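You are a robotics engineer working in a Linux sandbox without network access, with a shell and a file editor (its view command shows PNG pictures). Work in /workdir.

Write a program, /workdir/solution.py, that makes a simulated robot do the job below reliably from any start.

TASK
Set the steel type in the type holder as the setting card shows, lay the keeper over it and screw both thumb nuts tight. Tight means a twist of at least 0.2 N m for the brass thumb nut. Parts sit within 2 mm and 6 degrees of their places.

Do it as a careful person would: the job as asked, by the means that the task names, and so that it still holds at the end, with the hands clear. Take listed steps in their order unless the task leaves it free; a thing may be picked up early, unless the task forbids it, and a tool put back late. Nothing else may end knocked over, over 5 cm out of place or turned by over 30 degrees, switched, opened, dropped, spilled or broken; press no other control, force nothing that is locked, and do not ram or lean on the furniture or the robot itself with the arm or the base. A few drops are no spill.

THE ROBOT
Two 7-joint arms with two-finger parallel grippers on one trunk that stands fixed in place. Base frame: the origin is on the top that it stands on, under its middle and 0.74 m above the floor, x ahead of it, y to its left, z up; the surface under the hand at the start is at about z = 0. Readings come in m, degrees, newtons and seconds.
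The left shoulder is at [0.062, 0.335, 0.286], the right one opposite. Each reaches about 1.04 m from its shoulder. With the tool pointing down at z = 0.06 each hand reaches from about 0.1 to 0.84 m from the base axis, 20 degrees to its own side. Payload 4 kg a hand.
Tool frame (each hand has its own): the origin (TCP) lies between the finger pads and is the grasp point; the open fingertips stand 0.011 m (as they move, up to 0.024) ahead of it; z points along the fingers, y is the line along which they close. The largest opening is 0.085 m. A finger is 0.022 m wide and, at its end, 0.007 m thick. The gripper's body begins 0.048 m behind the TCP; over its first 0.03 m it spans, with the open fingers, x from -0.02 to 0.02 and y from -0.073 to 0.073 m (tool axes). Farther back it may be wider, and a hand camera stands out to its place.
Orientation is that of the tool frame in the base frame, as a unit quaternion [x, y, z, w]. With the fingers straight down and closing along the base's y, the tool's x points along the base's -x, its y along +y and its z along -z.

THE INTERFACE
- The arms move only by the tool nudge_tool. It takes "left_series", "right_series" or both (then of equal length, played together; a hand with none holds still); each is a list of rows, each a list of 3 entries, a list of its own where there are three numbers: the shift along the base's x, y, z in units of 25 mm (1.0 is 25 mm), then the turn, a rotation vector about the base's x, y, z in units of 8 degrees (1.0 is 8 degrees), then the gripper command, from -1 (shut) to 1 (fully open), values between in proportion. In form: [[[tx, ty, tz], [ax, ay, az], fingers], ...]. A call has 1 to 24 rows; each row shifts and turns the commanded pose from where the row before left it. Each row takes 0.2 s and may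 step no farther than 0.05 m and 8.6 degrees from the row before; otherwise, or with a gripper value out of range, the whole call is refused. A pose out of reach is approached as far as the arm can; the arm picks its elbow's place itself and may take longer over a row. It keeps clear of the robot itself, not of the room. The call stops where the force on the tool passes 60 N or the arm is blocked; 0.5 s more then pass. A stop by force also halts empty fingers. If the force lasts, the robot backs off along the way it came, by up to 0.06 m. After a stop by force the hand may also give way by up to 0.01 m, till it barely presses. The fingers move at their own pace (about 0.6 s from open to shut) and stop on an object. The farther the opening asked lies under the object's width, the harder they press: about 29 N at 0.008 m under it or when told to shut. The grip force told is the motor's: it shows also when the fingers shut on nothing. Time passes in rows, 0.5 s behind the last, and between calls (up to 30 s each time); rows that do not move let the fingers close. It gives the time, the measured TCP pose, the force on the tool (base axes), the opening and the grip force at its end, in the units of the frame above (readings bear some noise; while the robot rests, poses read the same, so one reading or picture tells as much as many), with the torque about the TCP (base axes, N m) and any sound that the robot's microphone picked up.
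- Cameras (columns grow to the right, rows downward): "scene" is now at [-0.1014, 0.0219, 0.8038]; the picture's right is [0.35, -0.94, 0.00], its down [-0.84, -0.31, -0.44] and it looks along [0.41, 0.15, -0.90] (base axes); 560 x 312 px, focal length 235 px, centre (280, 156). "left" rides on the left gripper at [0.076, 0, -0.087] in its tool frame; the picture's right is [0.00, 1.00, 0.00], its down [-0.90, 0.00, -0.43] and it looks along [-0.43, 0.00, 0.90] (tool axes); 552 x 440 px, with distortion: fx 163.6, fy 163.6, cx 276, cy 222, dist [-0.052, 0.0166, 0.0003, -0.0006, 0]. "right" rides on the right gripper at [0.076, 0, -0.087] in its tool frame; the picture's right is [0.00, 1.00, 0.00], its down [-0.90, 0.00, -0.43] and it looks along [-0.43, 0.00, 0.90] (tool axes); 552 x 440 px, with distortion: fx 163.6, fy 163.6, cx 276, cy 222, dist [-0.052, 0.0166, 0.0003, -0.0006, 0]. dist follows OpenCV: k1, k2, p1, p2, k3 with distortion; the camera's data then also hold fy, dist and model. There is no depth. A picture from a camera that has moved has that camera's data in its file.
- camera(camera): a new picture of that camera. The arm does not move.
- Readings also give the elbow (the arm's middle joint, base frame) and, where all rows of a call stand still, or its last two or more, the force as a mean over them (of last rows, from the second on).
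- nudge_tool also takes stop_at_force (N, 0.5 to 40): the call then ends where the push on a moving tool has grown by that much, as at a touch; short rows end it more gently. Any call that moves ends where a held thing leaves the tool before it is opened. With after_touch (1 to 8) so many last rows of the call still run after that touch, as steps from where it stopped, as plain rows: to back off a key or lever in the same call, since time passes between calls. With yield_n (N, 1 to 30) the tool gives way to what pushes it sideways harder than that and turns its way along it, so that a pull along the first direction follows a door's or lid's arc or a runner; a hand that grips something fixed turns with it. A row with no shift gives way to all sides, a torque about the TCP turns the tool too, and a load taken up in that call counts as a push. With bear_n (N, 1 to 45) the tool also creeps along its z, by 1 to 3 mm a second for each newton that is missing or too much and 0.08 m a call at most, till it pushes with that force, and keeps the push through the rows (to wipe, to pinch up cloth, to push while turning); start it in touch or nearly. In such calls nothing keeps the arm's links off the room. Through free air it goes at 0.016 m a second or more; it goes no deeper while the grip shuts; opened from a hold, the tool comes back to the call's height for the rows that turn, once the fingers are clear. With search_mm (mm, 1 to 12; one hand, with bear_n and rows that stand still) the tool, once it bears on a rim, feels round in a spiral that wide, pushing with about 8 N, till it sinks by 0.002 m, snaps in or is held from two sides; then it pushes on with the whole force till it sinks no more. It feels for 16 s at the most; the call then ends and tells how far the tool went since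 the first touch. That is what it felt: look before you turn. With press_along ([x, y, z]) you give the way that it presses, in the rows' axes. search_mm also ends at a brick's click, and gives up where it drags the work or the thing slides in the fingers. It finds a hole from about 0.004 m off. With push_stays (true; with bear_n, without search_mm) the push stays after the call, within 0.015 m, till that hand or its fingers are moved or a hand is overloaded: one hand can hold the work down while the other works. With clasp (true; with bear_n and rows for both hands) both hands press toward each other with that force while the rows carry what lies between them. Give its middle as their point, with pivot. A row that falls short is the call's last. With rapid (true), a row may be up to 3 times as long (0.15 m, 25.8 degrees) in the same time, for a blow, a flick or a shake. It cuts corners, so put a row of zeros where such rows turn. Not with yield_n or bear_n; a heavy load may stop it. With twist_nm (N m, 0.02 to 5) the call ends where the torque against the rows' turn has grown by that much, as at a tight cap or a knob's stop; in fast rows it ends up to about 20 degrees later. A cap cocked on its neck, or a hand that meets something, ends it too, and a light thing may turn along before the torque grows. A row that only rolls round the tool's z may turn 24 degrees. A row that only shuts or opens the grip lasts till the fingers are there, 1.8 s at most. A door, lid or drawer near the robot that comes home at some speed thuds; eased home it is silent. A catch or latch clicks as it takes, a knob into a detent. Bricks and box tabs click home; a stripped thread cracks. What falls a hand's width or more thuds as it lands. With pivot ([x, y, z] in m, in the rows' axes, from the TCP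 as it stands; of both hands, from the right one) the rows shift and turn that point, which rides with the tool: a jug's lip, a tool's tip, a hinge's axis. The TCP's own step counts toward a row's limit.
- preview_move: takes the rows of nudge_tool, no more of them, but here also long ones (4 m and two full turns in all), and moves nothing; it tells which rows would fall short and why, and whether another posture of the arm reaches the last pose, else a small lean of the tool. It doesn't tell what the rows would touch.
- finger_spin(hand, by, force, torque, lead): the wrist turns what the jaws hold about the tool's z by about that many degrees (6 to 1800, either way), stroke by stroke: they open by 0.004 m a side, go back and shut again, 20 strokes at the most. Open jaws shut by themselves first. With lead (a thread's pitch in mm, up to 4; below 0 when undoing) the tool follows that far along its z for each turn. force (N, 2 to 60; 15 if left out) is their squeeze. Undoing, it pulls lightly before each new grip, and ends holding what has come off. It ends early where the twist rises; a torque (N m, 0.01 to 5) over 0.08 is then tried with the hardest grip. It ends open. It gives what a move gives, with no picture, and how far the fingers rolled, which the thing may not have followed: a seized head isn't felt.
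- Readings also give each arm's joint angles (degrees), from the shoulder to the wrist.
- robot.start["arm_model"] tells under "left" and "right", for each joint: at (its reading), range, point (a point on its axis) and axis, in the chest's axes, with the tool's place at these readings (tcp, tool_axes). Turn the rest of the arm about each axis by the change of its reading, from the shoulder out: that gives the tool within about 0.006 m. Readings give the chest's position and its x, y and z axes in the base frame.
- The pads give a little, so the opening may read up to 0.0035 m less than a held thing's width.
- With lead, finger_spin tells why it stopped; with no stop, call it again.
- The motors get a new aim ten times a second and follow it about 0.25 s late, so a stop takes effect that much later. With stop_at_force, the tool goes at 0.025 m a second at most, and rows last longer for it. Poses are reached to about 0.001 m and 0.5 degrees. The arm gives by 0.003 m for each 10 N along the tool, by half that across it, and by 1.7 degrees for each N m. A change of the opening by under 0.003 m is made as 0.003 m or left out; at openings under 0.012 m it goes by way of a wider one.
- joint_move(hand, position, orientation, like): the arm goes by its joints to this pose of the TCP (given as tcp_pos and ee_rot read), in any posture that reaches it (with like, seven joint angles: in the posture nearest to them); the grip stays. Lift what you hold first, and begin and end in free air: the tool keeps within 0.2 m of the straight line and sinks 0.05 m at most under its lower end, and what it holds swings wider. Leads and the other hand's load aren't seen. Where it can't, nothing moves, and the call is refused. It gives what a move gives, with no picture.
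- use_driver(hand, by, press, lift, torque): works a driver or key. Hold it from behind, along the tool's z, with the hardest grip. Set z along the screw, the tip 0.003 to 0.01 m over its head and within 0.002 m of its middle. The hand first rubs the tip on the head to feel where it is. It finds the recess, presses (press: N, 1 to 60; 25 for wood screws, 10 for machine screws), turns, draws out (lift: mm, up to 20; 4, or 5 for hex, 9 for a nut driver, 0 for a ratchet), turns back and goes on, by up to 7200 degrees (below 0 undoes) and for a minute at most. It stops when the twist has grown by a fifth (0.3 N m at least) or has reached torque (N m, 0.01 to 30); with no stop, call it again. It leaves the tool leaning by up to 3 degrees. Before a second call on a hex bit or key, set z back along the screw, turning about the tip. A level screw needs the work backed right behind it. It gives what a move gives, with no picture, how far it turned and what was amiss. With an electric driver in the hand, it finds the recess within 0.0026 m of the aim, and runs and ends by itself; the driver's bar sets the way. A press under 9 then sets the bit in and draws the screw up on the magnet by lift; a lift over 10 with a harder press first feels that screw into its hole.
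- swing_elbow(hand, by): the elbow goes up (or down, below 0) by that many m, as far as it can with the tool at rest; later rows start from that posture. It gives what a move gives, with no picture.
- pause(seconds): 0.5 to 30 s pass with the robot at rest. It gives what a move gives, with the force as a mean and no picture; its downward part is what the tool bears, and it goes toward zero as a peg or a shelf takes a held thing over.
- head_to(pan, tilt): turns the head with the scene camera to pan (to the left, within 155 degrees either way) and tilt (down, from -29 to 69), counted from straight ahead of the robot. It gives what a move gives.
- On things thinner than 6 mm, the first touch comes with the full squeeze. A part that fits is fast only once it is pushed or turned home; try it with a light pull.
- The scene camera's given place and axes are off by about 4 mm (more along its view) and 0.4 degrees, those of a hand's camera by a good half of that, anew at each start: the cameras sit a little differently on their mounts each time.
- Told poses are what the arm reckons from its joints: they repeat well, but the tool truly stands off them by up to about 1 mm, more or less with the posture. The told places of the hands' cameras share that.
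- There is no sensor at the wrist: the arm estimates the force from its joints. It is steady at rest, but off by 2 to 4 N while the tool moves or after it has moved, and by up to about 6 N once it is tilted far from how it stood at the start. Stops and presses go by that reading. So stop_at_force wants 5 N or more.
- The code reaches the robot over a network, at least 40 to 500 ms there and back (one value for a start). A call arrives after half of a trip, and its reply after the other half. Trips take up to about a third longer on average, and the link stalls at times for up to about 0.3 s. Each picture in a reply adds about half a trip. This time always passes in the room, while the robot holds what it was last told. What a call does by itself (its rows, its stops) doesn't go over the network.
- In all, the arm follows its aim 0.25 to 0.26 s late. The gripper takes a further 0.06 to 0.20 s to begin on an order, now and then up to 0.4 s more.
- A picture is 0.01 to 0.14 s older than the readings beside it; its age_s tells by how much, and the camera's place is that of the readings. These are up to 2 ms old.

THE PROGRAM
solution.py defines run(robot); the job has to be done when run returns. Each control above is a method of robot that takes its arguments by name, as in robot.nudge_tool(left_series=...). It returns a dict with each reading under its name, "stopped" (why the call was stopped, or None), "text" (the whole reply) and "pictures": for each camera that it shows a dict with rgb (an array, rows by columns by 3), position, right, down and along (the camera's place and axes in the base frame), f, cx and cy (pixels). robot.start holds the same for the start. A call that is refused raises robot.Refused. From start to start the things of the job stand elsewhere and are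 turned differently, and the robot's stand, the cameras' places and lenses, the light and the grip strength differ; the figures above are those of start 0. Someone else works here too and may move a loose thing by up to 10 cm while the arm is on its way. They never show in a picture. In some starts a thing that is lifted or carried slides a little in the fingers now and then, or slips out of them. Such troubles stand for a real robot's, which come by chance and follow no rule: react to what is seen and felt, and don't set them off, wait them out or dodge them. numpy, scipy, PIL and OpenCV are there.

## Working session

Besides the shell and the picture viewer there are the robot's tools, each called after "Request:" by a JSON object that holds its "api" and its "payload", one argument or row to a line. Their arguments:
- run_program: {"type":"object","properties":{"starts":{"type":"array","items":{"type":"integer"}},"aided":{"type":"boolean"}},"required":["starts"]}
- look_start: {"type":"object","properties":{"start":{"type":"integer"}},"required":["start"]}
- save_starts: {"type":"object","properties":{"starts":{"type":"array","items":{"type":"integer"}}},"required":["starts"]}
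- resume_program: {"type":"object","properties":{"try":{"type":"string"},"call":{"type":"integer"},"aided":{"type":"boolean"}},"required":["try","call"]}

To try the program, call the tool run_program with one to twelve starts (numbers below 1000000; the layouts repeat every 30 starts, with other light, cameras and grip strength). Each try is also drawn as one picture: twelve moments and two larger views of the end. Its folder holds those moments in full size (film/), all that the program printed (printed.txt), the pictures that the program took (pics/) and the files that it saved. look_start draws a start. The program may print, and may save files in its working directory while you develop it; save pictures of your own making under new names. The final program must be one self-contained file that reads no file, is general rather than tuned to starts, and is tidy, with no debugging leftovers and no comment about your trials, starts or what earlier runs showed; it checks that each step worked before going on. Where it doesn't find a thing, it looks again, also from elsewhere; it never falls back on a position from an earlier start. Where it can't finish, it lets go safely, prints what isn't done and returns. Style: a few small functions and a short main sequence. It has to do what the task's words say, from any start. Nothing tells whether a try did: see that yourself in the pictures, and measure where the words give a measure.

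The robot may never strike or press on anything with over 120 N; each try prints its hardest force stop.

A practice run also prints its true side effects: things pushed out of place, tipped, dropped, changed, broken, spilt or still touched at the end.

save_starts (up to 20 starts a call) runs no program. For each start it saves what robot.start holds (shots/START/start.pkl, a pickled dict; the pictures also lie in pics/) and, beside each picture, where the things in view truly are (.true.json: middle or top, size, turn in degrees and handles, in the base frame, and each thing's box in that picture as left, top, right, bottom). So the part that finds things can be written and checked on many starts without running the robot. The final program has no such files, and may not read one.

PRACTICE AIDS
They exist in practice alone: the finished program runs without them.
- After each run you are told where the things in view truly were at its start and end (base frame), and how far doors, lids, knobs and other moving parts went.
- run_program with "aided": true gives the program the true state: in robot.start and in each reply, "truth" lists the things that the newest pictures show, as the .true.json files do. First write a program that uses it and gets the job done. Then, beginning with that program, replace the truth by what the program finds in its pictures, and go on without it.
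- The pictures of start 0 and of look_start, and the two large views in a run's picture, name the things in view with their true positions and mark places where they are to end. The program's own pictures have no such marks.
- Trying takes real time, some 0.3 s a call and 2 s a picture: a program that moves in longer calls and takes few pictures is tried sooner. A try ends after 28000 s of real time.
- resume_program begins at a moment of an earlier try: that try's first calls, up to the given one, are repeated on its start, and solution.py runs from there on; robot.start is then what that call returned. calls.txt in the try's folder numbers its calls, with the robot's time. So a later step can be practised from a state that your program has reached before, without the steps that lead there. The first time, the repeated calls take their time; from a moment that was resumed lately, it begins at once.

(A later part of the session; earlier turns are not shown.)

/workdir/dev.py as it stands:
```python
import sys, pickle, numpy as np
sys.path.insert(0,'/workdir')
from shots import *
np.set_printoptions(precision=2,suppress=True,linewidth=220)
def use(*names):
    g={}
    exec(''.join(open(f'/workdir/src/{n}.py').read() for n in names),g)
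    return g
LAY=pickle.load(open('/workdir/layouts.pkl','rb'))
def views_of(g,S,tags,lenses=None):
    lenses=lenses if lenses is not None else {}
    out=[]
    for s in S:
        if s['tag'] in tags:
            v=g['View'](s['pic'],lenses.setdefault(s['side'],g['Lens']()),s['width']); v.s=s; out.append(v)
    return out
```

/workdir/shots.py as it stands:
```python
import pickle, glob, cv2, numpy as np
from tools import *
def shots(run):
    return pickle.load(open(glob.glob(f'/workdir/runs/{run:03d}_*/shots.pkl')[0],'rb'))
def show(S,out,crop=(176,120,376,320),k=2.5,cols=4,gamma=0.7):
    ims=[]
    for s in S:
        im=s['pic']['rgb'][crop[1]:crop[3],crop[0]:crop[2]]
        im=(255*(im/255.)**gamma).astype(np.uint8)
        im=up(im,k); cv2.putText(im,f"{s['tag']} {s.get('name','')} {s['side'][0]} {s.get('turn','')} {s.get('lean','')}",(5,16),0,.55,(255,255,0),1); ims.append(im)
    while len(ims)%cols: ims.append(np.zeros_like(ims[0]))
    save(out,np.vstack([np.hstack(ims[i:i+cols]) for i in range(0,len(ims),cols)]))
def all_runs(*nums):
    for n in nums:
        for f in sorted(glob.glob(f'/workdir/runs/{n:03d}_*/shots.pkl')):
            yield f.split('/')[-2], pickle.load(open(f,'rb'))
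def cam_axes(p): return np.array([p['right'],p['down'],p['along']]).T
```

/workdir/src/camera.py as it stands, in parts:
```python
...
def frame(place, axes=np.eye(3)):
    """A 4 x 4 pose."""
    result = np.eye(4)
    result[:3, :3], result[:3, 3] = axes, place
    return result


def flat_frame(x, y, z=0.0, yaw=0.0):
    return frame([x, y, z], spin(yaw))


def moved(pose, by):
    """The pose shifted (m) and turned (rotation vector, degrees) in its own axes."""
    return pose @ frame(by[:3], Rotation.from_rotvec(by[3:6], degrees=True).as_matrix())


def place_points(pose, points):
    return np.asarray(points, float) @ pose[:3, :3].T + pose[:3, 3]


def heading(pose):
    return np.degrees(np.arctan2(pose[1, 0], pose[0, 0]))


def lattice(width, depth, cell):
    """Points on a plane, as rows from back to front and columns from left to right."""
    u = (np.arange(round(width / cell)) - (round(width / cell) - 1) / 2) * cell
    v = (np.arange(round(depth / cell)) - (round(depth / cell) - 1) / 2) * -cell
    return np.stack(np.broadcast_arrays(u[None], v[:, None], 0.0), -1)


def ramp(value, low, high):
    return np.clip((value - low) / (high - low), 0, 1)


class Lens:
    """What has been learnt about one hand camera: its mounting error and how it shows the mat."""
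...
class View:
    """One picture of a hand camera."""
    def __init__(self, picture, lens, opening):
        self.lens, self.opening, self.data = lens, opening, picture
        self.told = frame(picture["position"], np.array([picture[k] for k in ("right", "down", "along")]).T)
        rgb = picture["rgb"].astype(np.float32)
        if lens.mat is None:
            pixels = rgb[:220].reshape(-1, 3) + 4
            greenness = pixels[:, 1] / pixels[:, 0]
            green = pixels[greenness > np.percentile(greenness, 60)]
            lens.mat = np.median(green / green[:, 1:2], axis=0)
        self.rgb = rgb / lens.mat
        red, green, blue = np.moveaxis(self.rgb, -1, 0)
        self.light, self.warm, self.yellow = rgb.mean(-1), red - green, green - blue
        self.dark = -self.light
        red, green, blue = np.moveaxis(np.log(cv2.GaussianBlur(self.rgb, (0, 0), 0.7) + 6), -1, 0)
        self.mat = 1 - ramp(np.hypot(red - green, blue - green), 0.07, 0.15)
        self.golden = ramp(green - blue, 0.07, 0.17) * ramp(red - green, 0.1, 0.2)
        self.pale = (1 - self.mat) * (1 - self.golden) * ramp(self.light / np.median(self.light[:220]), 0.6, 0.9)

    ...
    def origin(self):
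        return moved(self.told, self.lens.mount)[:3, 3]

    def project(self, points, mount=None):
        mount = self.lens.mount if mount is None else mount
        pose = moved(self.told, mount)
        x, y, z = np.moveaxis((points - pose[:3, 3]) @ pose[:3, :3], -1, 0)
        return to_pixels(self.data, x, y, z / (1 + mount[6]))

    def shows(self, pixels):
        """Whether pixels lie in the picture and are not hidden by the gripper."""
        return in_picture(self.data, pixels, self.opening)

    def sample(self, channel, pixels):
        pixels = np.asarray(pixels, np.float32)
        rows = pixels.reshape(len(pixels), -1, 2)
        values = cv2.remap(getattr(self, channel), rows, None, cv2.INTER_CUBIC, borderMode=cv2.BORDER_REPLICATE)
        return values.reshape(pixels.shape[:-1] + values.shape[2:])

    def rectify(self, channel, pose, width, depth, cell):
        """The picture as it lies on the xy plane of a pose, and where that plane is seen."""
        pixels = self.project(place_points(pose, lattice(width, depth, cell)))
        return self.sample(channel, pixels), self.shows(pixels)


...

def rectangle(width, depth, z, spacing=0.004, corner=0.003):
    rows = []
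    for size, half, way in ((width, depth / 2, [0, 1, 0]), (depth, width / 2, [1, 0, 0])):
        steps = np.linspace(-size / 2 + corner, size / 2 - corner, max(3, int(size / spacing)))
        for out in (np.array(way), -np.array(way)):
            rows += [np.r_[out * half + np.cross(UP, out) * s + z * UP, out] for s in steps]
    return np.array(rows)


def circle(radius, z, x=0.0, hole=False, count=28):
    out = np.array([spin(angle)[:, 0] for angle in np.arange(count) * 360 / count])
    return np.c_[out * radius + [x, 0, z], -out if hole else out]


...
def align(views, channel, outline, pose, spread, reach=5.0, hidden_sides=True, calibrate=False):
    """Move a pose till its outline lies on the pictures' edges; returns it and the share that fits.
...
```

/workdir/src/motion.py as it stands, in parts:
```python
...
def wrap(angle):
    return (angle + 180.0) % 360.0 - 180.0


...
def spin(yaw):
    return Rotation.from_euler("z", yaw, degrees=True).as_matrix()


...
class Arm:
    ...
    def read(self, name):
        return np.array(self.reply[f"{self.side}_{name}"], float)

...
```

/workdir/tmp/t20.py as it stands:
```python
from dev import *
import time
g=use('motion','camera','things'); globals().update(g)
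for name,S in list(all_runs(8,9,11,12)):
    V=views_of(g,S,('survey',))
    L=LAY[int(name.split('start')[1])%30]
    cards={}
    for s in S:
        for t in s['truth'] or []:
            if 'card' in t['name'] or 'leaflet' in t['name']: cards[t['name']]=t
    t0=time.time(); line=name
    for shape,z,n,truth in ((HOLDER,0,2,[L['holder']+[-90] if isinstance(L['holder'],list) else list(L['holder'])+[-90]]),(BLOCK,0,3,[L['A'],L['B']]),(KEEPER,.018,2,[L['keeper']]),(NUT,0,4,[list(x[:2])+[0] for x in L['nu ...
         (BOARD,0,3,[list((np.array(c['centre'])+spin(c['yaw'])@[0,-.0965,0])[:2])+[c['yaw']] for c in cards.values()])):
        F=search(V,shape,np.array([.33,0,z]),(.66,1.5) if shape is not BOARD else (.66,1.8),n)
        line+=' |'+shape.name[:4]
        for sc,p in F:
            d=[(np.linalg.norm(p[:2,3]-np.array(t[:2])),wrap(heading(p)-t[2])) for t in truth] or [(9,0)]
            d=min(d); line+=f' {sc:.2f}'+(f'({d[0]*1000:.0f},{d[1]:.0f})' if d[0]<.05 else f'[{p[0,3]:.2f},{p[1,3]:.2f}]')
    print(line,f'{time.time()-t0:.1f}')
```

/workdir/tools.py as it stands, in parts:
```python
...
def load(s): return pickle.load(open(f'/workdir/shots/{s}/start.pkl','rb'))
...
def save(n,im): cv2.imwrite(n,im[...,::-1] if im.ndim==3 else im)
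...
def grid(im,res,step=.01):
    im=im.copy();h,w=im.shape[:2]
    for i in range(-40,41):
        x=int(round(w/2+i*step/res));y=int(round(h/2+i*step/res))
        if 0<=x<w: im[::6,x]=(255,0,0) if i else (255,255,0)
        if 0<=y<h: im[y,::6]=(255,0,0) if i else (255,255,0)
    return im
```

```bash
cd /workdir; cat > src/things.py <<'E'


# ---------------------------------------------------------------- things on the bench
# A thing's frame lies under its middle; x runs along it, y to its back, z up.

class Shape:
    """What a kind of thing looks like: its size, its colour, its top edge and the ground it covers."""

    def __init__(self, name, size, colour, outline, yaws=range(-180, 0, 3), rim=0.006):
        self.name, self.size, self.colour = name, np.array(size), colour
        self.outline, self.yaws = outline, yaws
        weighted = np.r_[outline, np.repeat(outline[abs(outline[:, 3]) > 0.99], round(size[0] / size[1] / 2) - 1, 0)] \
            if size[0] > 2 * size[1] else outline
        self.inside = weighted[:, :2] - 0.004 * weighted[:, 3:5]
        self.outside = weighted[:, :2] + rim * weighted[:, 3:5]

    def corners(self, pose, border=0.0):
        half = self.size[:2] / 2 + border
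        return place_points(pose, [[x * half[0], y * half[1], self.size[2]] for x in (-1, 1) for y in (-1, 1)])

    def distance(self, pose, points):
        """How far points are from the thing's bounding box."""
        local = place_points(np.linalg.inv(pose), points) - self.size * UP / 2
        return np.max(abs(local) - self.size / 2, axis=-1)


HOLDER = Shape("holder", (0.245, 0.056, 0.022), "pale", rectangle(0.245, 0.056, 0.022))
BLOCK = Shape("type block", (0.135, 0.1, 0.044), "golden", rectangle(0.135, 0.1, 0.015))
KEEPER = Shape("keeper", (0.24, 0.034, 0.005), "golden", rectangle(0.24, 0.034, 0.005, corner=0.006), rim=0.009)
NUT = Shape("nut", (0.027, 0.027, 0.016), "golden", circle(0.0135, 0.016), yaws=[0])

BOARD_FACE = frame([0, 0, 0], Rotation.from_euler("x", 63, degrees=True).as_matrix())
BOARD_SIZE = 0.42, 0.3
BOARD = Shape("board", (0.42, 0.02, 0), "pale", rectangle(0.42, 0.02, 0), yaws=range(-130, -49, 2))
BOARD.inside = BOARD.inside + [0, 0.01]
BOARD.outside = BOARD.outside[BOARD.outside[:, 1] < 0.01] + [0, 0.01]


def footprint(views, shape, centre, size, cell):
    """Maps of where the shape's colour stands and where the mat shows: 1 yes, -1 no, 0 unseen."""
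    planes = [flat_frame(*centre[:2], centre[2] + z) for z in (0, shape.outline[0, 2])]
    own = mat = count = 0
    for view in views:
        (low, seen), (high, seen_too) = (view.rectify(shape.colour, plane, *size, cell) for plane in planes)
        seen &= seen_too
        own += seen * (2 * np.minimum(low, high) - 1)
        mat += seen * (2 * np.maximum(*(view.rectify("mat", plane, *size, cell)[0] for plane in planes)) - 1)
        count += seen
    return own / np.maximum(count, 1), mat / np.maximum(count, 1)


def search(views, shape, centre, size, count=1, cell=0.004):
    """The poses, with their scores, at which a shape stands out most from the mat in an area."""
    maps = footprint(views, shape, centre, size, cell)
    half = int(np.linalg.norm(shape.outside, axis=1).max() / cell) + 1
    scores = np.zeros((len(shape.yaws),) + maps[0].shape, np.float32)
    for score, yaw in zip(scores, shape.yaws):
        for values, points in zip(maps, (shape.inside, shape.outside)):
            columns, rows = np.round(points @ spin(yaw)[:2, :2].T / cell).astype(int).T
            kernel = np.zeros((2 * half + 1, 2 * half + 1), np.float32)
            np.add.at(kernel, (half - rows, half + columns), 0.5 / len(points))
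            score += cv2.filter2D(values.astype(np.float32), -1, kernel, borderType=cv2.BORDER_CONSTANT)
    places, best, found = lattice(*size, cell) + centre, cv2.GaussianBlur(scores.max(0), (3, 3), 0.6), []
    for _ in range(count):
        at = np.unravel_index(best.argmax(), best.shape)
        yaw = shape.yaws[gaussian_filter1d(scores[:, at[0], at[1]], 0.6).argmax()]
        found.append((float(best[at]), flat_frame(*places[at], yaw)))
        best[np.linalg.norm(places - places[at], axis=-1) < 1.3 * half * cell] = -1
    return found
E
./py tmp/t20.py
```

```text
008_start0 |hold 0.62(2,0) 0.37[0.50,0.27] |type 0.50(2,-1) 0.45(7,-1) 0.26[0.26,-0.71] |keep 0.63(1,1) 0.31[0.32,-0.65] |nut 0.76(2,0) 0.76(5,0) 0.42(48,0) 0.40[0.30,0.47] |boar 0.65(7,-1) 0.63(21,0) 0.53[0.55,0.72] 1.3
009_start1 |hold 0.58(2,0) 0.37[0.51,0.04] |type 0.59(3,-2) 0.38(4,0) 0.22[0.37,-0.12] |keep 0.68(1,1) 0.26[0.28,0.10] |nut 0.81(4,0) 0.71(6,0) 0.38(48,0) 0.37[0.43,-0.08] |boar 0.70(3,0) 0.67(3,0) 0.41[0.20,-0.25] 1.3
009_start3 |hold 0.64(4,0) 0.33[0.17,0.43] |type 0.57(1,-1) 0.39(5,1) 0.22[0.31,-0.24] |keep 0.72(2,1) 0.27[0.25,-0.54] |nut 0.74(5,0) 0.55(6,0) 0.41[0.19,0.01] 0.40[0.26,-0.45] |boar 0.63(4,-1) 0.62(9,0) 0.45[0.15,-0.30] 1.3
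009_start6 |hold 0.76(6,0) 0.43[0.45,0.22] |type 0.62(4,-1) 0.57(4,-1) 0.28[0.32,0.22] |keep 0.80(3,0) 0.26[0.14,-0.06] |nut 0.81(2,0) 0.81(6,0) 0.44[0.15,-0.18] 0.42[0.21,0.31] |boar 0.67(3,0) 0.67(1,1) 0.44[0.16,0.07] 1.3
011_start10 |hold 0.70(4,0) 0.44[0.44,0.28] |type 0.53(3,2) 0.53(4,1) 0.24[0.35,0.08] |keep 0.79(4,0) 0.28[0.19,-0.18] |nut 0.81(1,0) 0.78(2,0) 0.42[0.28,0.38] 0.40[0.36,0.26] |boar 0.66(2,1) 0.62(1,0) 0.31[0.53,0.73] 1.3
011_start11 |hold 0.65(2,0) 0.42[0.46,0.26] |type 0.59(5,0) 0.46(3,1) 0.24[0.35,0.28] |keep 0.67(4,-1) 0.32[0.27,-0.66] |nut 0.76(2,0) 0.74(6,0) 0.40[0.25,0.45] 0.40[0.32,0.33] |boar 0.68(6,0) 0.62(14,0) 0.37[0.53,-0.48] 1.3
011_start12 |hold 0.68(2,0) 0.41[0.52,0.23] |type 0.56(3,-2) 0.56(5,1) 0.24[0.37,0.23] |keep 0.70(6,1) 0.26[0.33,-0.02] |nut 0.74(4,0) 0.72(5,0) 0.41[0.29,0.37] 0.40[0.43,0.26] |boar 0.68(7,1) 0.65(2,0) 0.35[0.53,-0.60] 1.3
011_start13 |hold 0.53(6,0) 0.37[0.49,0.06] |type 0.52(4,-1) 0.31(3,-1) 0.24[0.36,-0.13] |keep 0.66(3,-1) 0.32[0.32,0.06] |nut 0.76(4,0) 0.73(4,0) 0.43[0.33,-0.30] 0.36[0.33,0.06] |boar 0.70(7,0) 0.58(6,1) 0.43[0.21,-0.29] 1.4
011_start14 |hold 0.73(2,0) 0.40[0.52,0.23] |type 0.53(2,1) 0.37(4,1) 0.27[0.39,0.22] |keep 0.69(3,0) 0.20[0.25,-0.06] |nut 0.82(4,0) 0.58(1,0) 0.42[0.36,0.05] 0.37[0.19,-0.06] |boar 0.71(6,-1) 0.63(4,0) 0.42[0.21,0.21] 1.4
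011_start15 |hold 0.68(2,0) 0.35[0.42,0.23] |type 0.60(1,0) 0.46(3,-1) 0.24[0.31,0.08] |keep 0.81(2,-1) 0.26[0.22,-0.09] |nut 0.79(2,0) 0.67(1,0) 0.38[0.18,-0.09] 0.37[0.20,-0.20] |boar 0.72(0,0) 0.68(4,0) 0.33[0.57,-0.47] 1.4
011_start16 |hold 0.66(2,0) 0.41[0.44,0.26] |type 0.58(5,0) 0.57(2,1) 0.16[0.36,0.06] |keep 0.74(4,1) 0.30[0.27,-0.75] |nut 0.78(2,0) 0.74(3,0) 0.42[0.33,0.39] 0.41[0.37,0.22] |boar 0.72(6,2) 0.67(3,0) 0.36[0.53,0.70] 1.5
011_start6 |hold 0.75(6,0) 0.44[0.45,0.22] |type 0.60(3,-1) 0.57(4,-1) 0.28[0.32,0.22] |keep 0.79(3,0) 0.26[0.14,-0.06] |nut 0.80(6,0) 0.80(2,0) 0.45[0.15,-0.18] 0.43[0.14,-0.06] |boar 0.67(1,1) 0.65(3,0) 0.44[0.16,0.07] 1.5
011_start7 |hold 0.62(4,0) 0.33[0.46,0.25] |type 0.57(4,0) 0.49(5,1) 0.25[0.34,0.05] |keep 0.69(4,-1) 0.29[0.26,-0.17] |nut 0.79(1,0) 0.66(11,0) 0.41[0.27,0.36] 0.38[0.35,0.23] |boar 0.61(22,1) 0.59(6,-2) 0.37[0.53,-0.42] 1.5
011_start8 |hold 0.63(4,0) 0.41[0.43,0.26] |type 0.51(4,1) 0.49(3,1) 0.14[0.37,0.07] |keep 0.70(4,1) 0.25[0.08,-0.07] |nut 0.73(0,0) 0.71(4,0) 0.42[0.21,0.35] 0.39[0.28,0.45] |boar 0.67(7,1) 0.63(6,0) 0.43[0.21,0.07] 1.4
012_start21 |hold 0.45(2,0) 0.38[0.47,-0.07] |type 0.65(3,1) 0.37(8,0) 0.33[0.27,-0.70] |keep 0.64(2,-1) 0.35[0.32,-0.65] |nut 0.68(1,0) 0.51(4,0) 0.43[0.21,0.47] 0.41[0.13,0.45] |boar 0.65(4,1) 0.58(2,0) 0.47[0.52,0.74] 1.5
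012_start22 |hold 0.65(7,0) 0.37[0.51,-0.11] |type 0.55(4,0) 0.44(8,-1) 0.29[0.37,-0.12] |keep 0.67(6,0) 0.27[0.27,-0.34] |nut 0.82(9,0) 0.76(4,0) 0.44[0.35,-0.29] 0.41[0.42,-0.08] |boar 0.69(12,0) 0.61[0.46,-0.52] 0.41[0.57,-0.87] 1.4
012_start24 |hold 0.72(5,0) 0.43[0.41,0.18] |type 0.66(1,0) 0.58(4,0) 0.19[0.33,0.25] |keep 0.73(4,-1) 0.26[0.24,-0.21] |nut 0.76(1,0) 0.70(4,0) 0.41[0.21,0.35] 0.41[0.27,0.45] |boar 0.69(6,2) 0.64(3,1) 0.43[0.15,0.07] 1.4
012_start26 |hold 0.72(2,0) 0.43[0.45,0.27] |type 0.64(3,-1) 0.60(2,-1) 0.24[0.29,0.23] |keep 0.74(0,0) 0.27[0.23,0.35] |nut 0.85(2,0) 0.84(1,0) 0.44[0.23,-0.14] 0.43[0.27,0.29] |boar 0.67(3,-1) 0.67(2,1) 0.51[0.45,0.73] 1.4
012_start29 |hold 0.66(5,0) 0.39[0.56,0.28] |type 0.63(3,0) 0.47(5,1) 0.26[0.43,0.26] |keep 0.70(4,0) 0.36[0.37,-0.69] |nut 0.85(4,0) 0.76(4,0) 0.42[0.26,-0.71] 0.41[0.41,0.32] |boar 0.71(2,-1) 0.69[0.53,0.37] 0.41[0.27,0.26] 1.4
012_start4 |hold 0.76(6,0) 0.43[0.53,0.22] |type 0.59(3,0) 0.51(6,0) 0.29[0.35,0.22] |keep 0.62(4,0) 0.29[0.27,-0.75] |nut 0.79(1,0) 0.75(7,0) 0.41[0.40,0.06] 0.41[0.39,0.28] |boar 0.72[0.49,0.31] 0.69(8,-1) 0.41[0.21,0.06] 1.3
```

```bash
cd /workdir; python3 - <<'E'
s=open('src/camera.py').read()
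s=s.replace("def rectangle(width, depth, z, spacing=0.004, corner=0.003):","def rectangle(width, depth, z, corner=0.003):")
s=s.replace("max(3, int(size / spacing))","int(90 * np.sqrt(size))")
s=s.replace("self.mat = 1 - ramp(np.hypot(red - green, blue - green), 0.07, 0.15)","self.mat = 1 - ramp(np.hypot(red - green, blue - green), 0.1, 0.17)")
open('src/camera.py','w').write(s)
s=open('src/things.py').read()
a=s.index("        weighted ="); b=s.index("    def corners")
s=s[:a]+'''        self.inside = outline[:, :2] - 0.005 * outline[:, 3:5]
        self.outside = outline[:, :2] + 0.009 * outline[:, 3:5]

'''+s[b:]
s=s.replace(", rim=0.006","").replace(", rim=0.009","")
a=s.index("BOARD.inside ="); b=s.index("def footprint")
s=s[:a]+'''BOARD.inside = np.array([[u, 0.01] for u in np.linspace(-0.2, 0.2, 40)])
BOARD.outside = np.r_[BOARD.inside - [0, 0.02], [[-0.222, 0.002], [0.222, 0.002]] * 4]


'''+s[b:]
s=s.replace('''    scores = np.zeros((len(shape.yaws),) + maps[0].shape, np.float32)
    for score, yaw in zip(scores, shape.yaws):
        for values, points in zip(maps, (shape.inside, shape.outside)):
            columns, rows = np.round(points @ spin(yaw)[:2, :2].T / cell).astype(int).T
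            kernel = np.zeros((2 * half + 1, 2 * half + 1), np.float32)
            np.add.at(kernel, (half - rows, half + columns), 0.5 / len(points))
            score += cv2.filter2D(values.astype(np.float32), -1, kernel, borderType=cv2.BORDER_CONSTANT)
''','''
    def mean_over(values, points, yaw):
        columns, rows = np.round(points @ spin(yaw)[:2, :2].T / cell).astype(int).T
        kernel = np.zeros((2 * half + 1, 2 * half + 1), np.float32)
        np.add.at(kernel, (half - rows, half + columns), 1 / len(points))
        return cv2.filter2D(values.astype(np.float32), -1, kernel, borderType=cv2.BORDER_CONSTANT)

    scores = np.array([np.sqrt(ramp(mean_over(own, shape.inside, yaw), -0.2, 1)
                               * ramp(mean_over(mat, shape.outside, yaw), -0.2, 1)) for yaw in shape.yaws])
''').replace("maps = footprint","own, mat = footprint")
open('src/things.py','w').write(s)
E
./py tmp/t20.py
```

```text
008_start0 |hold 0.88(7,0) 0.45[0.60,0.09] |type 0.78(2,-1) 0.71(7,-1) 0.41[0.27,-0.71] |keep 0.69(5,1) 0.44[0.32,-0.65] |nut 0.93(2,0) 0.86(5,0) 0.50(48,0) 0.44[0.30,0.47] |boar 0.99(9,0) 0.99(6,-1) 0.87[0.51,0.69] 1.4
009_start1 |hold 0.85(2,0) 0.45[0.03,-0.41] |type 0.84(3,1) 0.60(4,0) 0.26[0.11,-0.69] |keep 0.72(1,1) 0.32[0.28,0.10] |nut 0.96(4,0) 0.83(6,0) 0.52[0.34,-0.29] 0.47[0.43,-0.08] |boar 1.00(4,0) 1.00(7,0) 0.56[0.57,-0.89] 1.5
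009_start3 |hold 0.84(4,0) 0.44[0.03,-0.41] |type 0.73(1,-1) 0.58(5,-2) 0.27[0.30,-0.17] |keep 0.79(2,1) 0.35[0.25,-0.54] |nut 0.95(5,0) 0.74(6,0) 0.47[0.19,0.01] 0.46[0.26,-0.45] |boar 0.99(8,-2) 0.98(7,1) 0.71[0.16,-0.30] 1.5
009_start6 |hold 0.94(6,0) 0.48[0.53,0.11] |type 0.77(4,-1) 0.72(4,-1) 0.27[0.30,0.18] |keep 0.86(3,0) 0.36[0.04,-0.07] |nut 0.96(2,0) 0.91(6,0) 0.49[0.15,-0.18] 0.48[0.14,-0.06] |boar 1.00(3,0) 1.00(3,-1) 0.63[0.16,0.09] 1.5
011_start10 |hold 0.95(4,0) 0.44[0.03,0.41] |type 0.79(3,2) 0.78(4,1) 0.26[0.36,0.10] |keep 0.85(4,0) 0.33[0.19,0.46] |nut 0.94(2,0) 0.94(1,0) 0.48[0.36,0.26] 0.47[0.28,0.38] |boar 1.00(5,-1) 1.00(10,0) 0.61[0.21,0.09] 1.4
011_start11 |hold 0.87(2,0) 0.44[0.57,0.05] |type 0.81(3,0) 0.66(3,1) 0.39[0.26,-0.72] |keep 0.72(4,-1) 0.44[0.31,-0.66] |nut 0.95(2,0) 0.88(1,0) 0.48[0.31,0.33] 0.45[0.26,0.45] |boar 1.00(1,0) 0.99(10,0) 0.55[0.53,-0.48] 1.5
011_start12 |hold 0.92(2,0) 0.43[0.03,-0.41] |type 0.77(3,-2) 0.74(5,1) 0.28[0.36,0.22] |keep 0.79(6,1) 0.38[0.27,-0.75] |nut 0.91(3,0) 0.89(5,0) 0.51[0.42,0.26] 0.49[0.29,0.37] |boar 1.00(4,1) 0.99(7,0) 0.56[0.21,0.18] 1.6
011_start13 |hold 0.86(2,0) 0.41[0.03,-0.41] |type 0.77(4,-1) 0.62(1,-1) 0.26[0.18,-0.75] |keep 0.70(3,-1) 0.38[0.32,0.06] |nut 0.92(4,0) 0.91(5,0) 0.54[0.33,-0.30] 0.46[0.33,0.06] |boar 1.00(3,0) 0.98(4,-1) 0.73[0.21,-0.23] 1.5
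011_start14 |hold 0.94(2,0) 0.44[0.54,-0.03] |type 0.72(2,-2) 0.55(2,1) 0.26[0.36,0.16] |keep 0.78(5,0) 0.30[0.09,-0.10] |nut 0.96(4,0) 0.74(1,0) 0.48[0.43,0.26] 0.47[0.35,0.05] |boar 1.00(9,-1) 0.98(0,0) 0.61[0.22,0.10] 1.5
011_start15 |hold 0.88(2,0) 0.43[0.03,0.40] |type 0.75(1,0) 0.63(3,2) 0.26[0.31,0.10] |keep 0.88(2,-1) 0.36[0.07,-0.11] |nut 0.93(2,0) 0.80(3,0) 0.45[0.27,0.24] 0.44[0.18,-0.09] |boar 1.00(5,0) 1.00(4,0) 0.66[0.53,-0.43] 1.5
011_start16 |hold 0.91(2,0) 0.44[0.03,0.40] |type 0.77(2,1) 0.74(5,3) 0.26[0.18,0.74] |keep 0.83(6,1) 0.41[0.27,-0.75] |nut 0.92(3,0) 0.92(2,0) 0.48[0.37,0.23] 0.47[0.33,0.39] |boar 1.00(3,0) 1.00(6,0) 0.58[0.21,0.14] 1.5
011_start6 |hold 0.95(6,0) 0.48[0.53,0.11] |type 0.77(3,-1) 0.72(4,-1) 0.27[0.30,0.18] |keep 0.85(3,0) 0.36[0.04,-0.07] |nut 0.96(2,0) 0.91(6,0) 0.49[0.15,-0.18] 0.49[0.14,-0.06] |boar 1.00(3,0) 1.00(3,-1) 0.63[0.16,0.09] 1.5
011_start7 |hold 0.88(4,0) 0.43[0.03,0.40] |type 0.80(4,0) 0.72(8,1) 0.26[0.17,0.75] |keep 0.72(4,-1) 0.35[0.24,0.37] |nut 0.91(1,0) 0.82(11,0) 0.48[0.35,0.23] 0.46[0.27,0.36] |boar 0.99(18,-1) 0.97(1,-2) 0.65[0.54,-0.45] 1.5
011_start8 |hold 0.90(4,0) 0.43[0.03,0.40] |type 0.74(4,1) 0.68(4,1) 0.26[0.19,-0.74] |keep 0.76(7,1) 0.36[0.08,-0.06] |nut 0.92(4,0) 0.89(0,0) 0.48[0.21,0.35] 0.45[0.35,0.25] |boar 1.00(7,1) 0.99(4,0) 0.66[0.60,-0.51] 1.4
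012_start21 |hold 0.72(2,0) 0.44[0.57,0.02] |type 0.84(7,1) 0.63(8,0) 0.43[0.27,-0.70] |keep 0.69(2,-1) 0.45[0.32,-0.65] |nut 0.86(1,0) 0.64(4,0) 0.48[0.39,0.31] 0.47[0.13,0.45] |boar 0.99(4,-1) 0.95(6,0) 0.77[0.53,0.75] 1.5
012_start22 |hold 0.95(7,0) 0.42[0.03,-0.41] |type 0.75(4,0) 0.64(8,-1) 0.26[0.36,-0.14] |keep 0.73(5,0) 0.39[0.27,-0.34] |nut 0.93(4,0) 0.90(9,0) 0.56[0.35,-0.29] 0.54[0.41,-0.07] |boar 1.00(9,0) 1.00[0.46,-0.53] 0.65[0.55,-0.85] 1.6
012_start24 |hold 0.91(5,0) 0.44[0.03,0.41] |type 0.85(1,0) 0.74(4,0) 0.26[0.17,0.74] |keep 0.79(4,-1) 0.36[0.25,-0.13] |nut 0.95(1,0) 0.87(4,0) 0.48[0.21,0.35] 0.47[0.27,0.45] |boar 1.00(3,-1) 1.00(5,0) 0.65[0.16,0.07] 1.5
012_start26 |hold 0.90(2,0) 0.46[0.54,-0.05] |type 0.84(4,-1) 0.78(2,-1) 0.26[0.29,0.15] |keep 0.81(6,0) 0.47[0.24,0.34] |nut 0.96(2,0) 0.93(1,0) 0.49[0.27,0.29] 0.45[0.18,-0.04] |boar 1.00(2,1) 0.99(5,-1) 0.64[0.42,0.66] 1.6
012_start29 |hold 0.91(3,0) 0.44[0.04,0.40] |type 0.78(3,0) 0.67(5,1) 0.39[0.32,-0.75] |keep 0.74(4,0) 0.46[0.37,-0.69] |nut 0.96(4,0) 0.87(4,0) 0.53[0.41,0.32] 0.48[0.41,0.10] |boar 1.00(6,-1) 0.99[0.53,0.38] 0.63[0.27,0.22] 1.6
012_start4 |hold 0.95(6,0) 0.45[0.03,-0.40] |type 0.78(3,0) 0.75(6,0) 0.27[0.41,0.18] |keep 0.70(4,0) 0.41[0.27,-0.75] |nut 0.93(1,0) 0.89(7,0) 0.50[0.40,0.05] 0.50[0.38,0.28] |boar 1.00[0.49,0.31] 1.00(1,1) 0.61[0.62,-0.56] 1.5
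```

```bash
cd /workdir; cat > tmp/t21.py <<'E'
from dev import *
g=use('motion','camera','things'); globals().update(g)
cal=pickle.load(open('tmp/cal.pkl','rb'))
ims=[]
for name,S in list(all_runs(12)):
    lenses={}
    V=views_of(g,S,('survey','survey2','card'),lenses)
    for side,l in lenses.items():
        if (name,side) in cal: l.mount[:6]=cal[name,side][0]
    F=search(V,BOARD,np.array([.5,0,0]),(.4,1.6),2)
    pose=max(F,key=lambda f:f[1][1,3])[1]@BOARD_FACE
    out=rectangle(.42,.3,0)+[0,.15,0,0,0,0]
    out=out[out[:,1]<.29]
    for r in (10,5):
        pose,share=align(V,'warm',out,pose,[.01,.001,.01,4,2,1],reach=r,hidden_sides=False)
    print(name,share,pose[:3,3]*1000,np.degrees(np.arcsin(pose[2,1])),heading(pose))
    for v in V:
        if v.s['tag']=='card' or (v.s['tag']=='survey2' and v.s['side']=='left'):
            im,seen=v.rectify('rgb',moved(pose,[0,.13,0,0,0,0]),.44,.13,.0005)
            ims.append(grid(np.clip(im,0,255).astype(np.uint8),.0005,.01))
ims=ims[:10]
save('tmp/a.png',np.vstack([np.hstack(ims[i:i+2]) for i in range(0,len(ims)-1,2)]))
E
./py tmp/t21.py
```

```text
012_start21 0.6346153846153846 [424.35 418.44   1.16] 60.29496774717714 -91.58820878309855
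012_start22 0.9243085880640466 [491.09  -6.97   3.43] 60.27435892752005 -94.38652341342285
012_start24 0.8576271186440678 [397.21 272.11   3.5 ] 60.52205734377497 -99.61500372013828
012_start26 0.7310756972111554 [401.77 346.55   2.14] 60.15058069759656 -74.82823379225643
012_start29 0.6905444126074498 [532.04 394.    -0.58] 59.290120236237335 -89.54511735174921
012_start4 0.8465346534653465 [495.83 305.02   1.31] 60.462398775264624 -85.73242113435022
```

View /workdir/tmp/a.png

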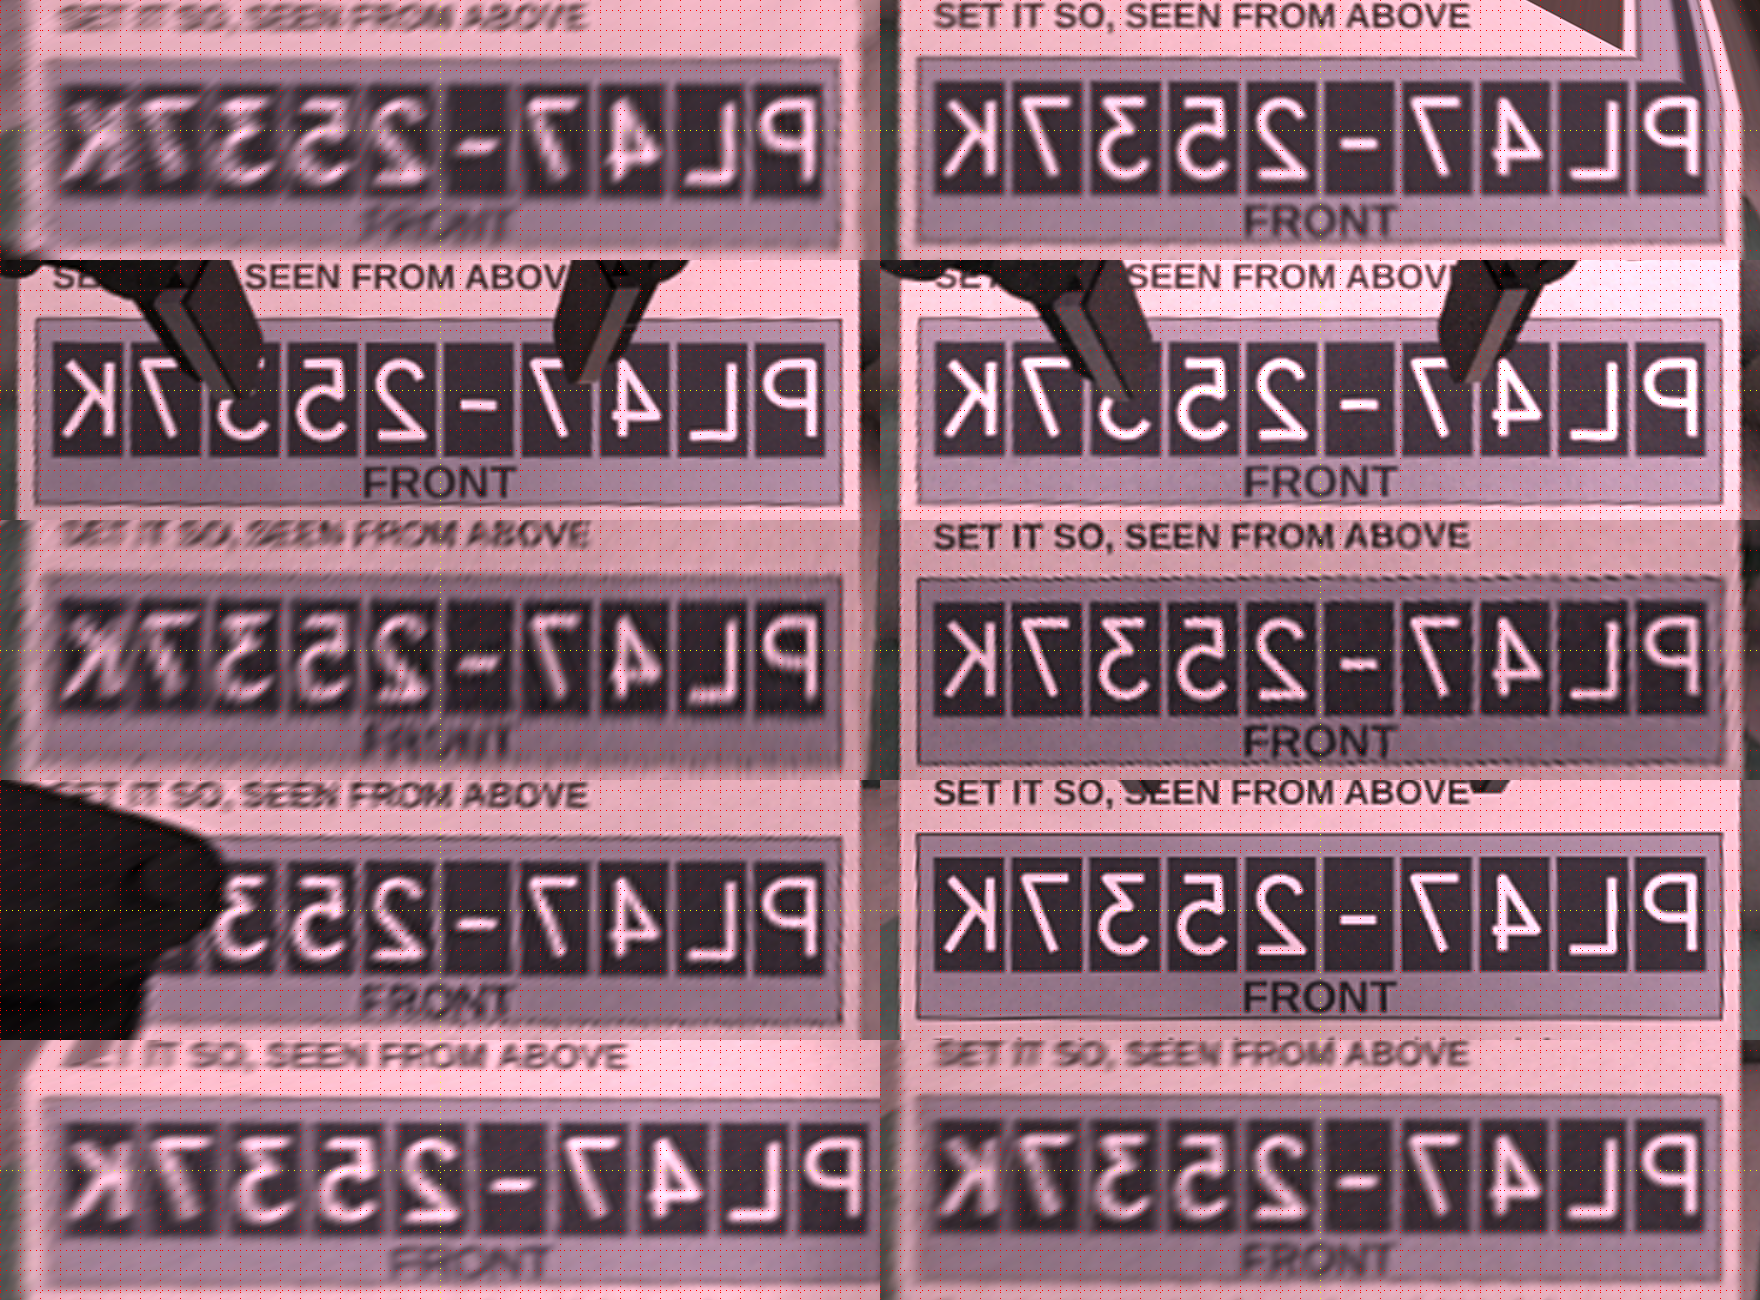

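```bash
cd /workdir; sed -i 's/from_euler("x", 63,/from_euler("x", 60,/' src/things.py
cat > src/glyphs.py <<'E'


# ---------------------------------------------------------------- the card and the glyphs

POCKETS = 10
CELL_PITCH, CELL_SIZE, CELL_HEIGHT = 0.039, (0.035, 0.0565), 0.129      # the card's drawing of the row
CELL_PLACES = [np.array([(i - 4.5) * CELL_PITCH, 0, 0]) for i in range(POCKETS)]
CELL_EDGES = np.vstack([rectangle(*CELL_SIZE, 0)[::3] + np.r_[place, 0, 0, 0] for place in CELL_PLACES])
CARD_TO_TYPE = np.array([0.33, 0.27, 1])
GLYPH_SIZE, GLYPH_CELL = (0.0108, 0.0124), 0.0002


def match(view, template, pose, cell, reach):
    """Slide a pattern over the xy plane of a pose; returns the best likeness and the pose there."""
    rows, columns = template.shape
    extra = round(reach / cell)
    picture, seen = view.rectify("light", pose, (columns + 2 * extra) * cell, (rows + 2 * extra) * cell, cell)
    scores = cv2.matchTemplate(picture, template.astype(np.float32), cv2.TM_CCOEFF_NORMED)
    row, column = np.unravel_index(scores.argmax(), scores.shape)
    return float(scores.max()), moved(pose, [(column - extra) * cell, (extra - row) * cell, 0, 0, 0, 0])


def find_row(view, board):
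    """The card's drawing of the row on a board: its likeness and pose."""
    u, v, _ = abs(np.moveaxis(lattice(0.41, 0.07, 0.002), -1, 0))
    in_cell = (u < 5 * CELL_PITCH) & (abs(u % CELL_PITCH - CELL_PITCH / 2) < CELL_SIZE[0] / 2) & (v < CELL_SIZE[1] / 2)
    pattern = np.pad(np.where(in_cell, 0.25, 0.6), 8, constant_values=0.9)
    return match(view, pattern, moved(board @ BOARD_FACE, [0, CELL_HEIGHT, 0, 0, 0, 0]), 0.002, 0.03)


def read_glyphs(view, board):
    """The ten glyphs of the card, drawn as they look on the type; None if they cannot be made out."""
    likeness, row = find_row(view, board)
    row, fit = align([view], "dark", CELL_EDGES, row, [0.005, 0.005, 0.005, 2, 2, 1], 3.0, hidden_sides=False)
    spots = lattice(*GLYPH_SIZE, GLYPH_CELL) / CARD_TO_TYPE
    pixels = [view.project(place_points(row, spots + place)) for place in CELL_PLACES]
    return likeness, fit, row, [view.sample("light", p) for p in pixels], view.shows(np.array(pixels)).all()
E
cat > tmp/t22.py <<'E'
from dev import *
g=use('motion','camera','things','glyphs'); globals().update(g)
cal=pickle.load(open('tmp/cal.pkl','rb'))
ims=[]
for name,S in list(all_runs(11,12)):
    lenses={}
    V=views_of(g,S,('survey','survey2','card'),lenses)
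    for side,l in lenses.items():
        if (name,side) in cal: l.mount[:6]=cal[name,side][0]
    F=search([v for v in V if v.s['tag']=='survey'],BOARD,np.array([.5,0,0]),(.4,1.6),2)
    F=sorted(F,key=lambda f:-f[1][1,3])
    print(name,'survey', [[round(find_row(v,f[1])[0],2) for v in V if v.s['tag']=='survey'] for f in F])
    for v in V:
        if v.s['tag']=='card':
            l,fit,row,G,ok=read_glyphs(v,F[0][1]); print('   ',round(l,2),round(fit,2),ok,(np.linalg.inv(F[0][1]@BOARD_FACE)@row)[:3,3]*1000)
            ims.append(up(np.hstack(G).clip(0,255).astype(np.uint8),1.5))
            if name=='012_start26': pickle.dump((row,v.s,v.lens.mount),open('tmp/card26.pkl','wb'))
ims=ims[:24]
save('tmp/a.png',np.vstack([np.hstack(ims[i:i+2]) for i in range(0,len(ims)-1,2)]))
E
./py tmp/t22.py
```

```text
011_start10 survey [[0.45, 0.54], [-0.07, -0.09]]
    0.19 0.0 False [ -6. 139.   0.]
011_start11 survey [[0.44, 0.52], [-0.06, -0.07]]
    0.17 0.0 False [-10. 135.   0.]
011_start12 survey [[0.27, 0.29], [-0.1, -0.06]]
    0.24 0.0 False [ -2. 127.   0.]
011_start13 survey [[0.36, 0.43], [0.22, -0.16]]
    0.15 0.0 False [ 30. 131.   0.]
    0.12 0.0 False [-30.  99.   0.]
011_start14 survey [[0.38, 0.45], [-0.12, -0.06]]
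    0.18 0.0 False [-10. 131.  -0.]
011_start15 survey [[0.4, 0.53], [-0.06, -0.05]]
    0.22 0.0 False [ -4. 131.  -0.]
011_start16 survey [[0.45, 0.52], [-0.05, -0.05]]
    0.26 0.0 False [  2. 131.   0.]
011_start6 survey [[0.4, 0.53], [-0.2, -0.06]]
    0.25 0.0 False [-10. 133.   0.]
011_start7 survey [[0.44, 0.48], [-0.03, -0.01]]
    0.15 0.0 False [ 10. 119.  -0.]
011_start8 survey [[0.43, 0.53], [-0.05, -0.08]]
    0.23 0.0 False [ -8. 131.   0.]
012_start21 survey [[0.47, 0.58], [-0.04, -0.03]]
012_start22 survey [[0.34, 0.32], [0.01, -0.08]]
    0.4 1.0 False [ -3.2  128.46   1.65]
    0.4 1.0 False [ -2.68 128.67   1.16]
012_start24 survey [[0.42, 0.56], [-0.13, -0.09]]
    0.46 1.0 True [  1.47 130.64   0.62]
012_start26 survey [[0.44, 0.41], [-0.16, -0.04]]
    0.47 1.0 True [  0.29 129.85   1.47]
012_start29 survey [[0.23, 0.4], [-0.04, -0.06]]
012_start4 survey [[0.36, 0.37], [-0.11, -0.02]]
```

View /workdir/tmp/a.png

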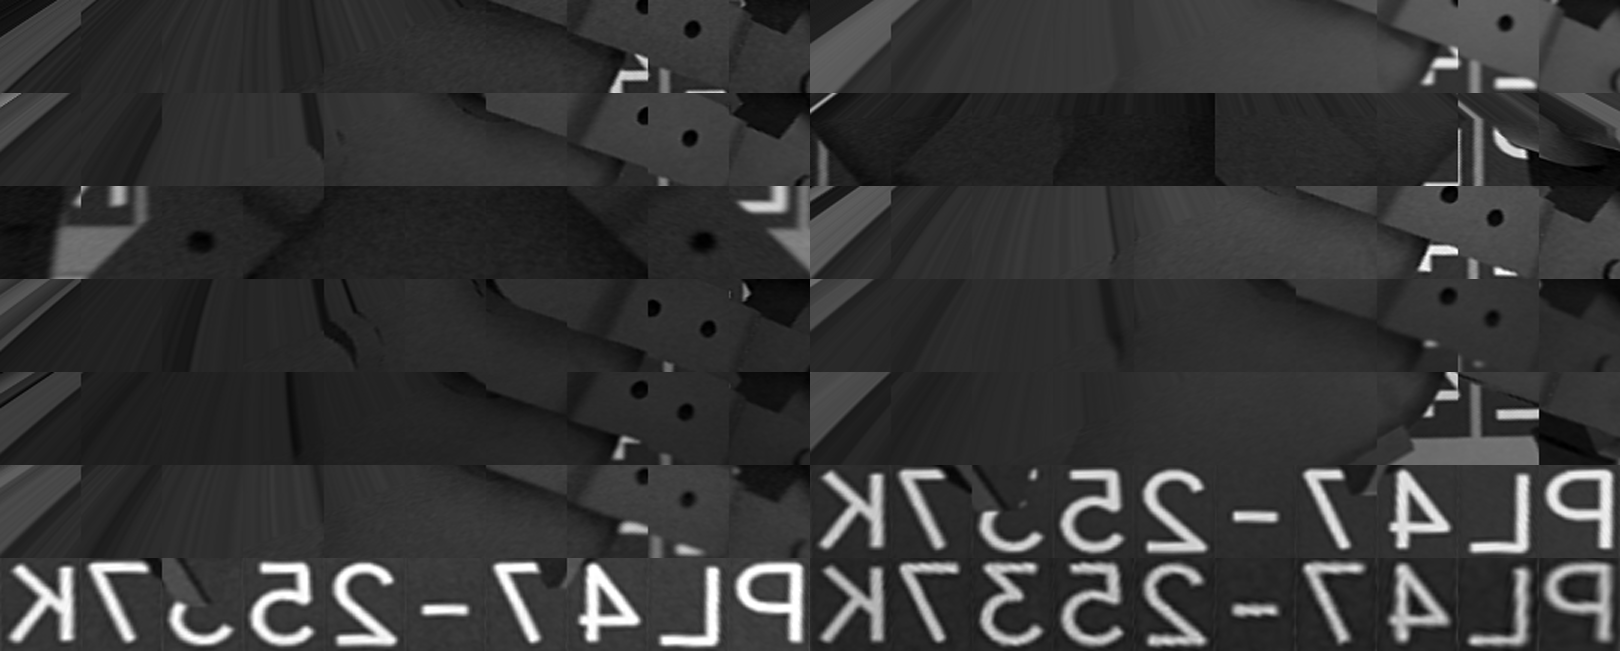

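```bash
cd /workdir; cat > tmp/t23.py <<'E'
from dev import *
g=use('motion','camera','things','glyphs'); globals().update(g)
cal=pickle.load(open('tmp/cal.pkl','rb'))
row,s,mount=pickle.load(open('tmp/card26.pkl','rb'))
l=Lens(); l.mount=mount; CV=View(s['pic'],l,s['width'])
def templates(sx,sy,size,blur):
    spots=lattice(*size,.0002)/[sx,sy,1]
    T=[CV.sample('light',CV.project(place_points(row,spots+p))) for p in CELL_PLACES]
    return [cv2.GaussianBlur(t,(0,0),blur/.0002) for t in T]
SL={'A':{4:(-32,30),9:(32,30),1:(-48,-30),5:(16,-30),0:(48,-30)},'B':{6:(-32,30),7:(32,30),2:(-16,-30),3:(16,-30),8:(48,-30)}}
data=[]; ims=[]
for name,S in list(all_runs(12)):
    lenses={}
    V=views_of(g,S,('survey','block'),lenses)
    L=LAY[int(name.split('start')[1])]
    for side,l in lenses.items():
        if (name,side) in cal: l.mount[:6]=cal[name,side][0]
    for v in V:
        if v.s['tag']=='block' and (name,v.s['side']) in cal:
            b='A' if list(v.s['block'])==list(L['A']) or abs(v.s['block'][1]-L['A'][1])<.001 else 'B'
            x,y,yaw=L[b]; P=flat_frame(x,y,0,yaw)
            P2,fit=align([v],'warm',BLOCK.outline,P,[.005,.005,0,0,0,3])
            print(name,v.s['side'],b,round(fit,2),(np.linalg.inv(P)@P2)[:3,3]*1000,wrap(heading(P2)-yaw).round(2),v.origin[2].round(3))
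            data.append((v,P2,b))
            ims.append(np.hstack([v.rectify('light',moved(P2,[u/1000,w/1000,.044,0,0,0]),.018,.018,.0002)[0] for u,w in SL[b].values()]))
save('tmp/a.png',np.vstack([np.hstack(ims[i:i+4]) for i in range(0,len(ims)-3,4)]).clip(0,255).astype(np.uint8))
def trial(sx,sy,size=(.0108,.0124),blur=.0004):
    T=templates(sx,sy,size,blur); R=[]
    for v,P,b in data:
        for i,(u,w) in SL[b].items():
            top=moved(P,[u/1000,w/1000,.044,0,0,0]); sc,p=match(v,T[i],top,.0002,.002)
            R.append((i,sc,*((np.linalg.inv(top)@p)[:2,3]*1000)))
    return np.array(R)
for sy in (.22,.23,.24,.25,.26,.27): print(sy,[trial(sx,sy,(.0098,.0115))[:,1].mean().round(3) for sx in (.29,.31,.33,.35,.37,.39)])
pickle.dump(None,open('tmp/x.pkl','wb'))
R=trial(.33,.25)
for i in range(10): print(i,R[R[:,0]==i,1:].mean(0),R[R[:,0]==i,1:].std(0))
E
./py tmp/t23.py | sed 's/np.float64//g'
```

```text
012_start21 left A 0.5 [-1.85 -0.13  0.  ] 0.34 0.161
012_start21 left B 0.5 [-1.33 -0.3   0.  ] 0.73 0.161
012_start22 left A 0.98 [-0.48 -1.04  0.  ] 0.2 0.165
012_start22 left B 1.0 [ 0.04 -0.46  0.  ] 0.01 0.29
012_start22 right A 0.69 [ 0.64 -1.01  0.  ] 0.33 0.169
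012_start22 right B 0.96 [-0.72  0.06  0.  ] 0.1 0.168
012_start24 left A 1.0 [ 1.91 -1.7   0.  ] 0.32 0.196
012_start24 left B 1.0 [-0.53 -1.51  0.  ] -0.15 0.171
012_start26 left A 1.0 [ 1.35 -0.79  0.  ] 0.22 0.241
012_start26 left B 0.99 [ 0.9  -2.35  0.  ] 0.54 0.165
012_start29 left A 1.0 [0.91 1.5  0.  ] -0.11 0.218
012_start29 left B 0.89 [0.6  0.86 0.  ] 0.12 0.168
012_start29 right A 1.0 [0.04 0.03 0.  ] -0.1 0.222
012_start29 right B 0.84 [0.12 0.08 0.  ] 0.14 0.172
012_start4 left A 0.98 [-1.14  0.56  0.  ] 0.36 0.195
012_start4 left B 0.61 [-2.45 -0.46  0.  ] -0.02 0.169
012_start4 right A 1.0 [ 0.58 -0.86  0.  ] 0.1 0.318
012_start4 right B 1.0 [ 1.02 -0.13  0.  ] -0.13 0.168
0.22 [(0.841), (0.843), (0.828), (0.797), (0.759), (0.721)]
0.23 [(0.878), (0.881), (0.866), (0.835), (0.795), (0.755)]
0.24 [(0.908), (0.912), (0.897), (0.865), (0.824), (0.782)]
0.25 [(0.929), (0.933), (0.918), (0.885), (0.843), (0.8)]
0.26 [(0.937), (0.941), (0.925), (0.892), (0.849), (0.805)]
0.27 [(0.926), (0.93), (0.914), (0.88), (0.837), (0.792)]
0 [ 0.88 -0.38  0.16] [0.02 0.15 0.21]
1 [0.93 0.42 0.22] [0.03 0.36 0.24]
2 [0.93 0.29 0.36] [0.03 0.28 0.39]
3 [ 0.9  -0.11  0.36] [0.03 0.27 0.39]
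4 [ 0.92  0.4  -0.27] [0.03 0.38 0.23]
5 [0.92 0.02 0.09] [0.05 0.17 0.21]
6 [ 0.94  0.42 -0.13] [0.03 0.32 0.37]
7 [ 0.93  0.04 -0.33] [0.02 0.26 0.4 ]
8 [ 0.93 -0.69  0.22] [0.02 0.27 0.39]
9 [ 0.89 -0.31 -0.22] [0.03 0.23 0.27]
```

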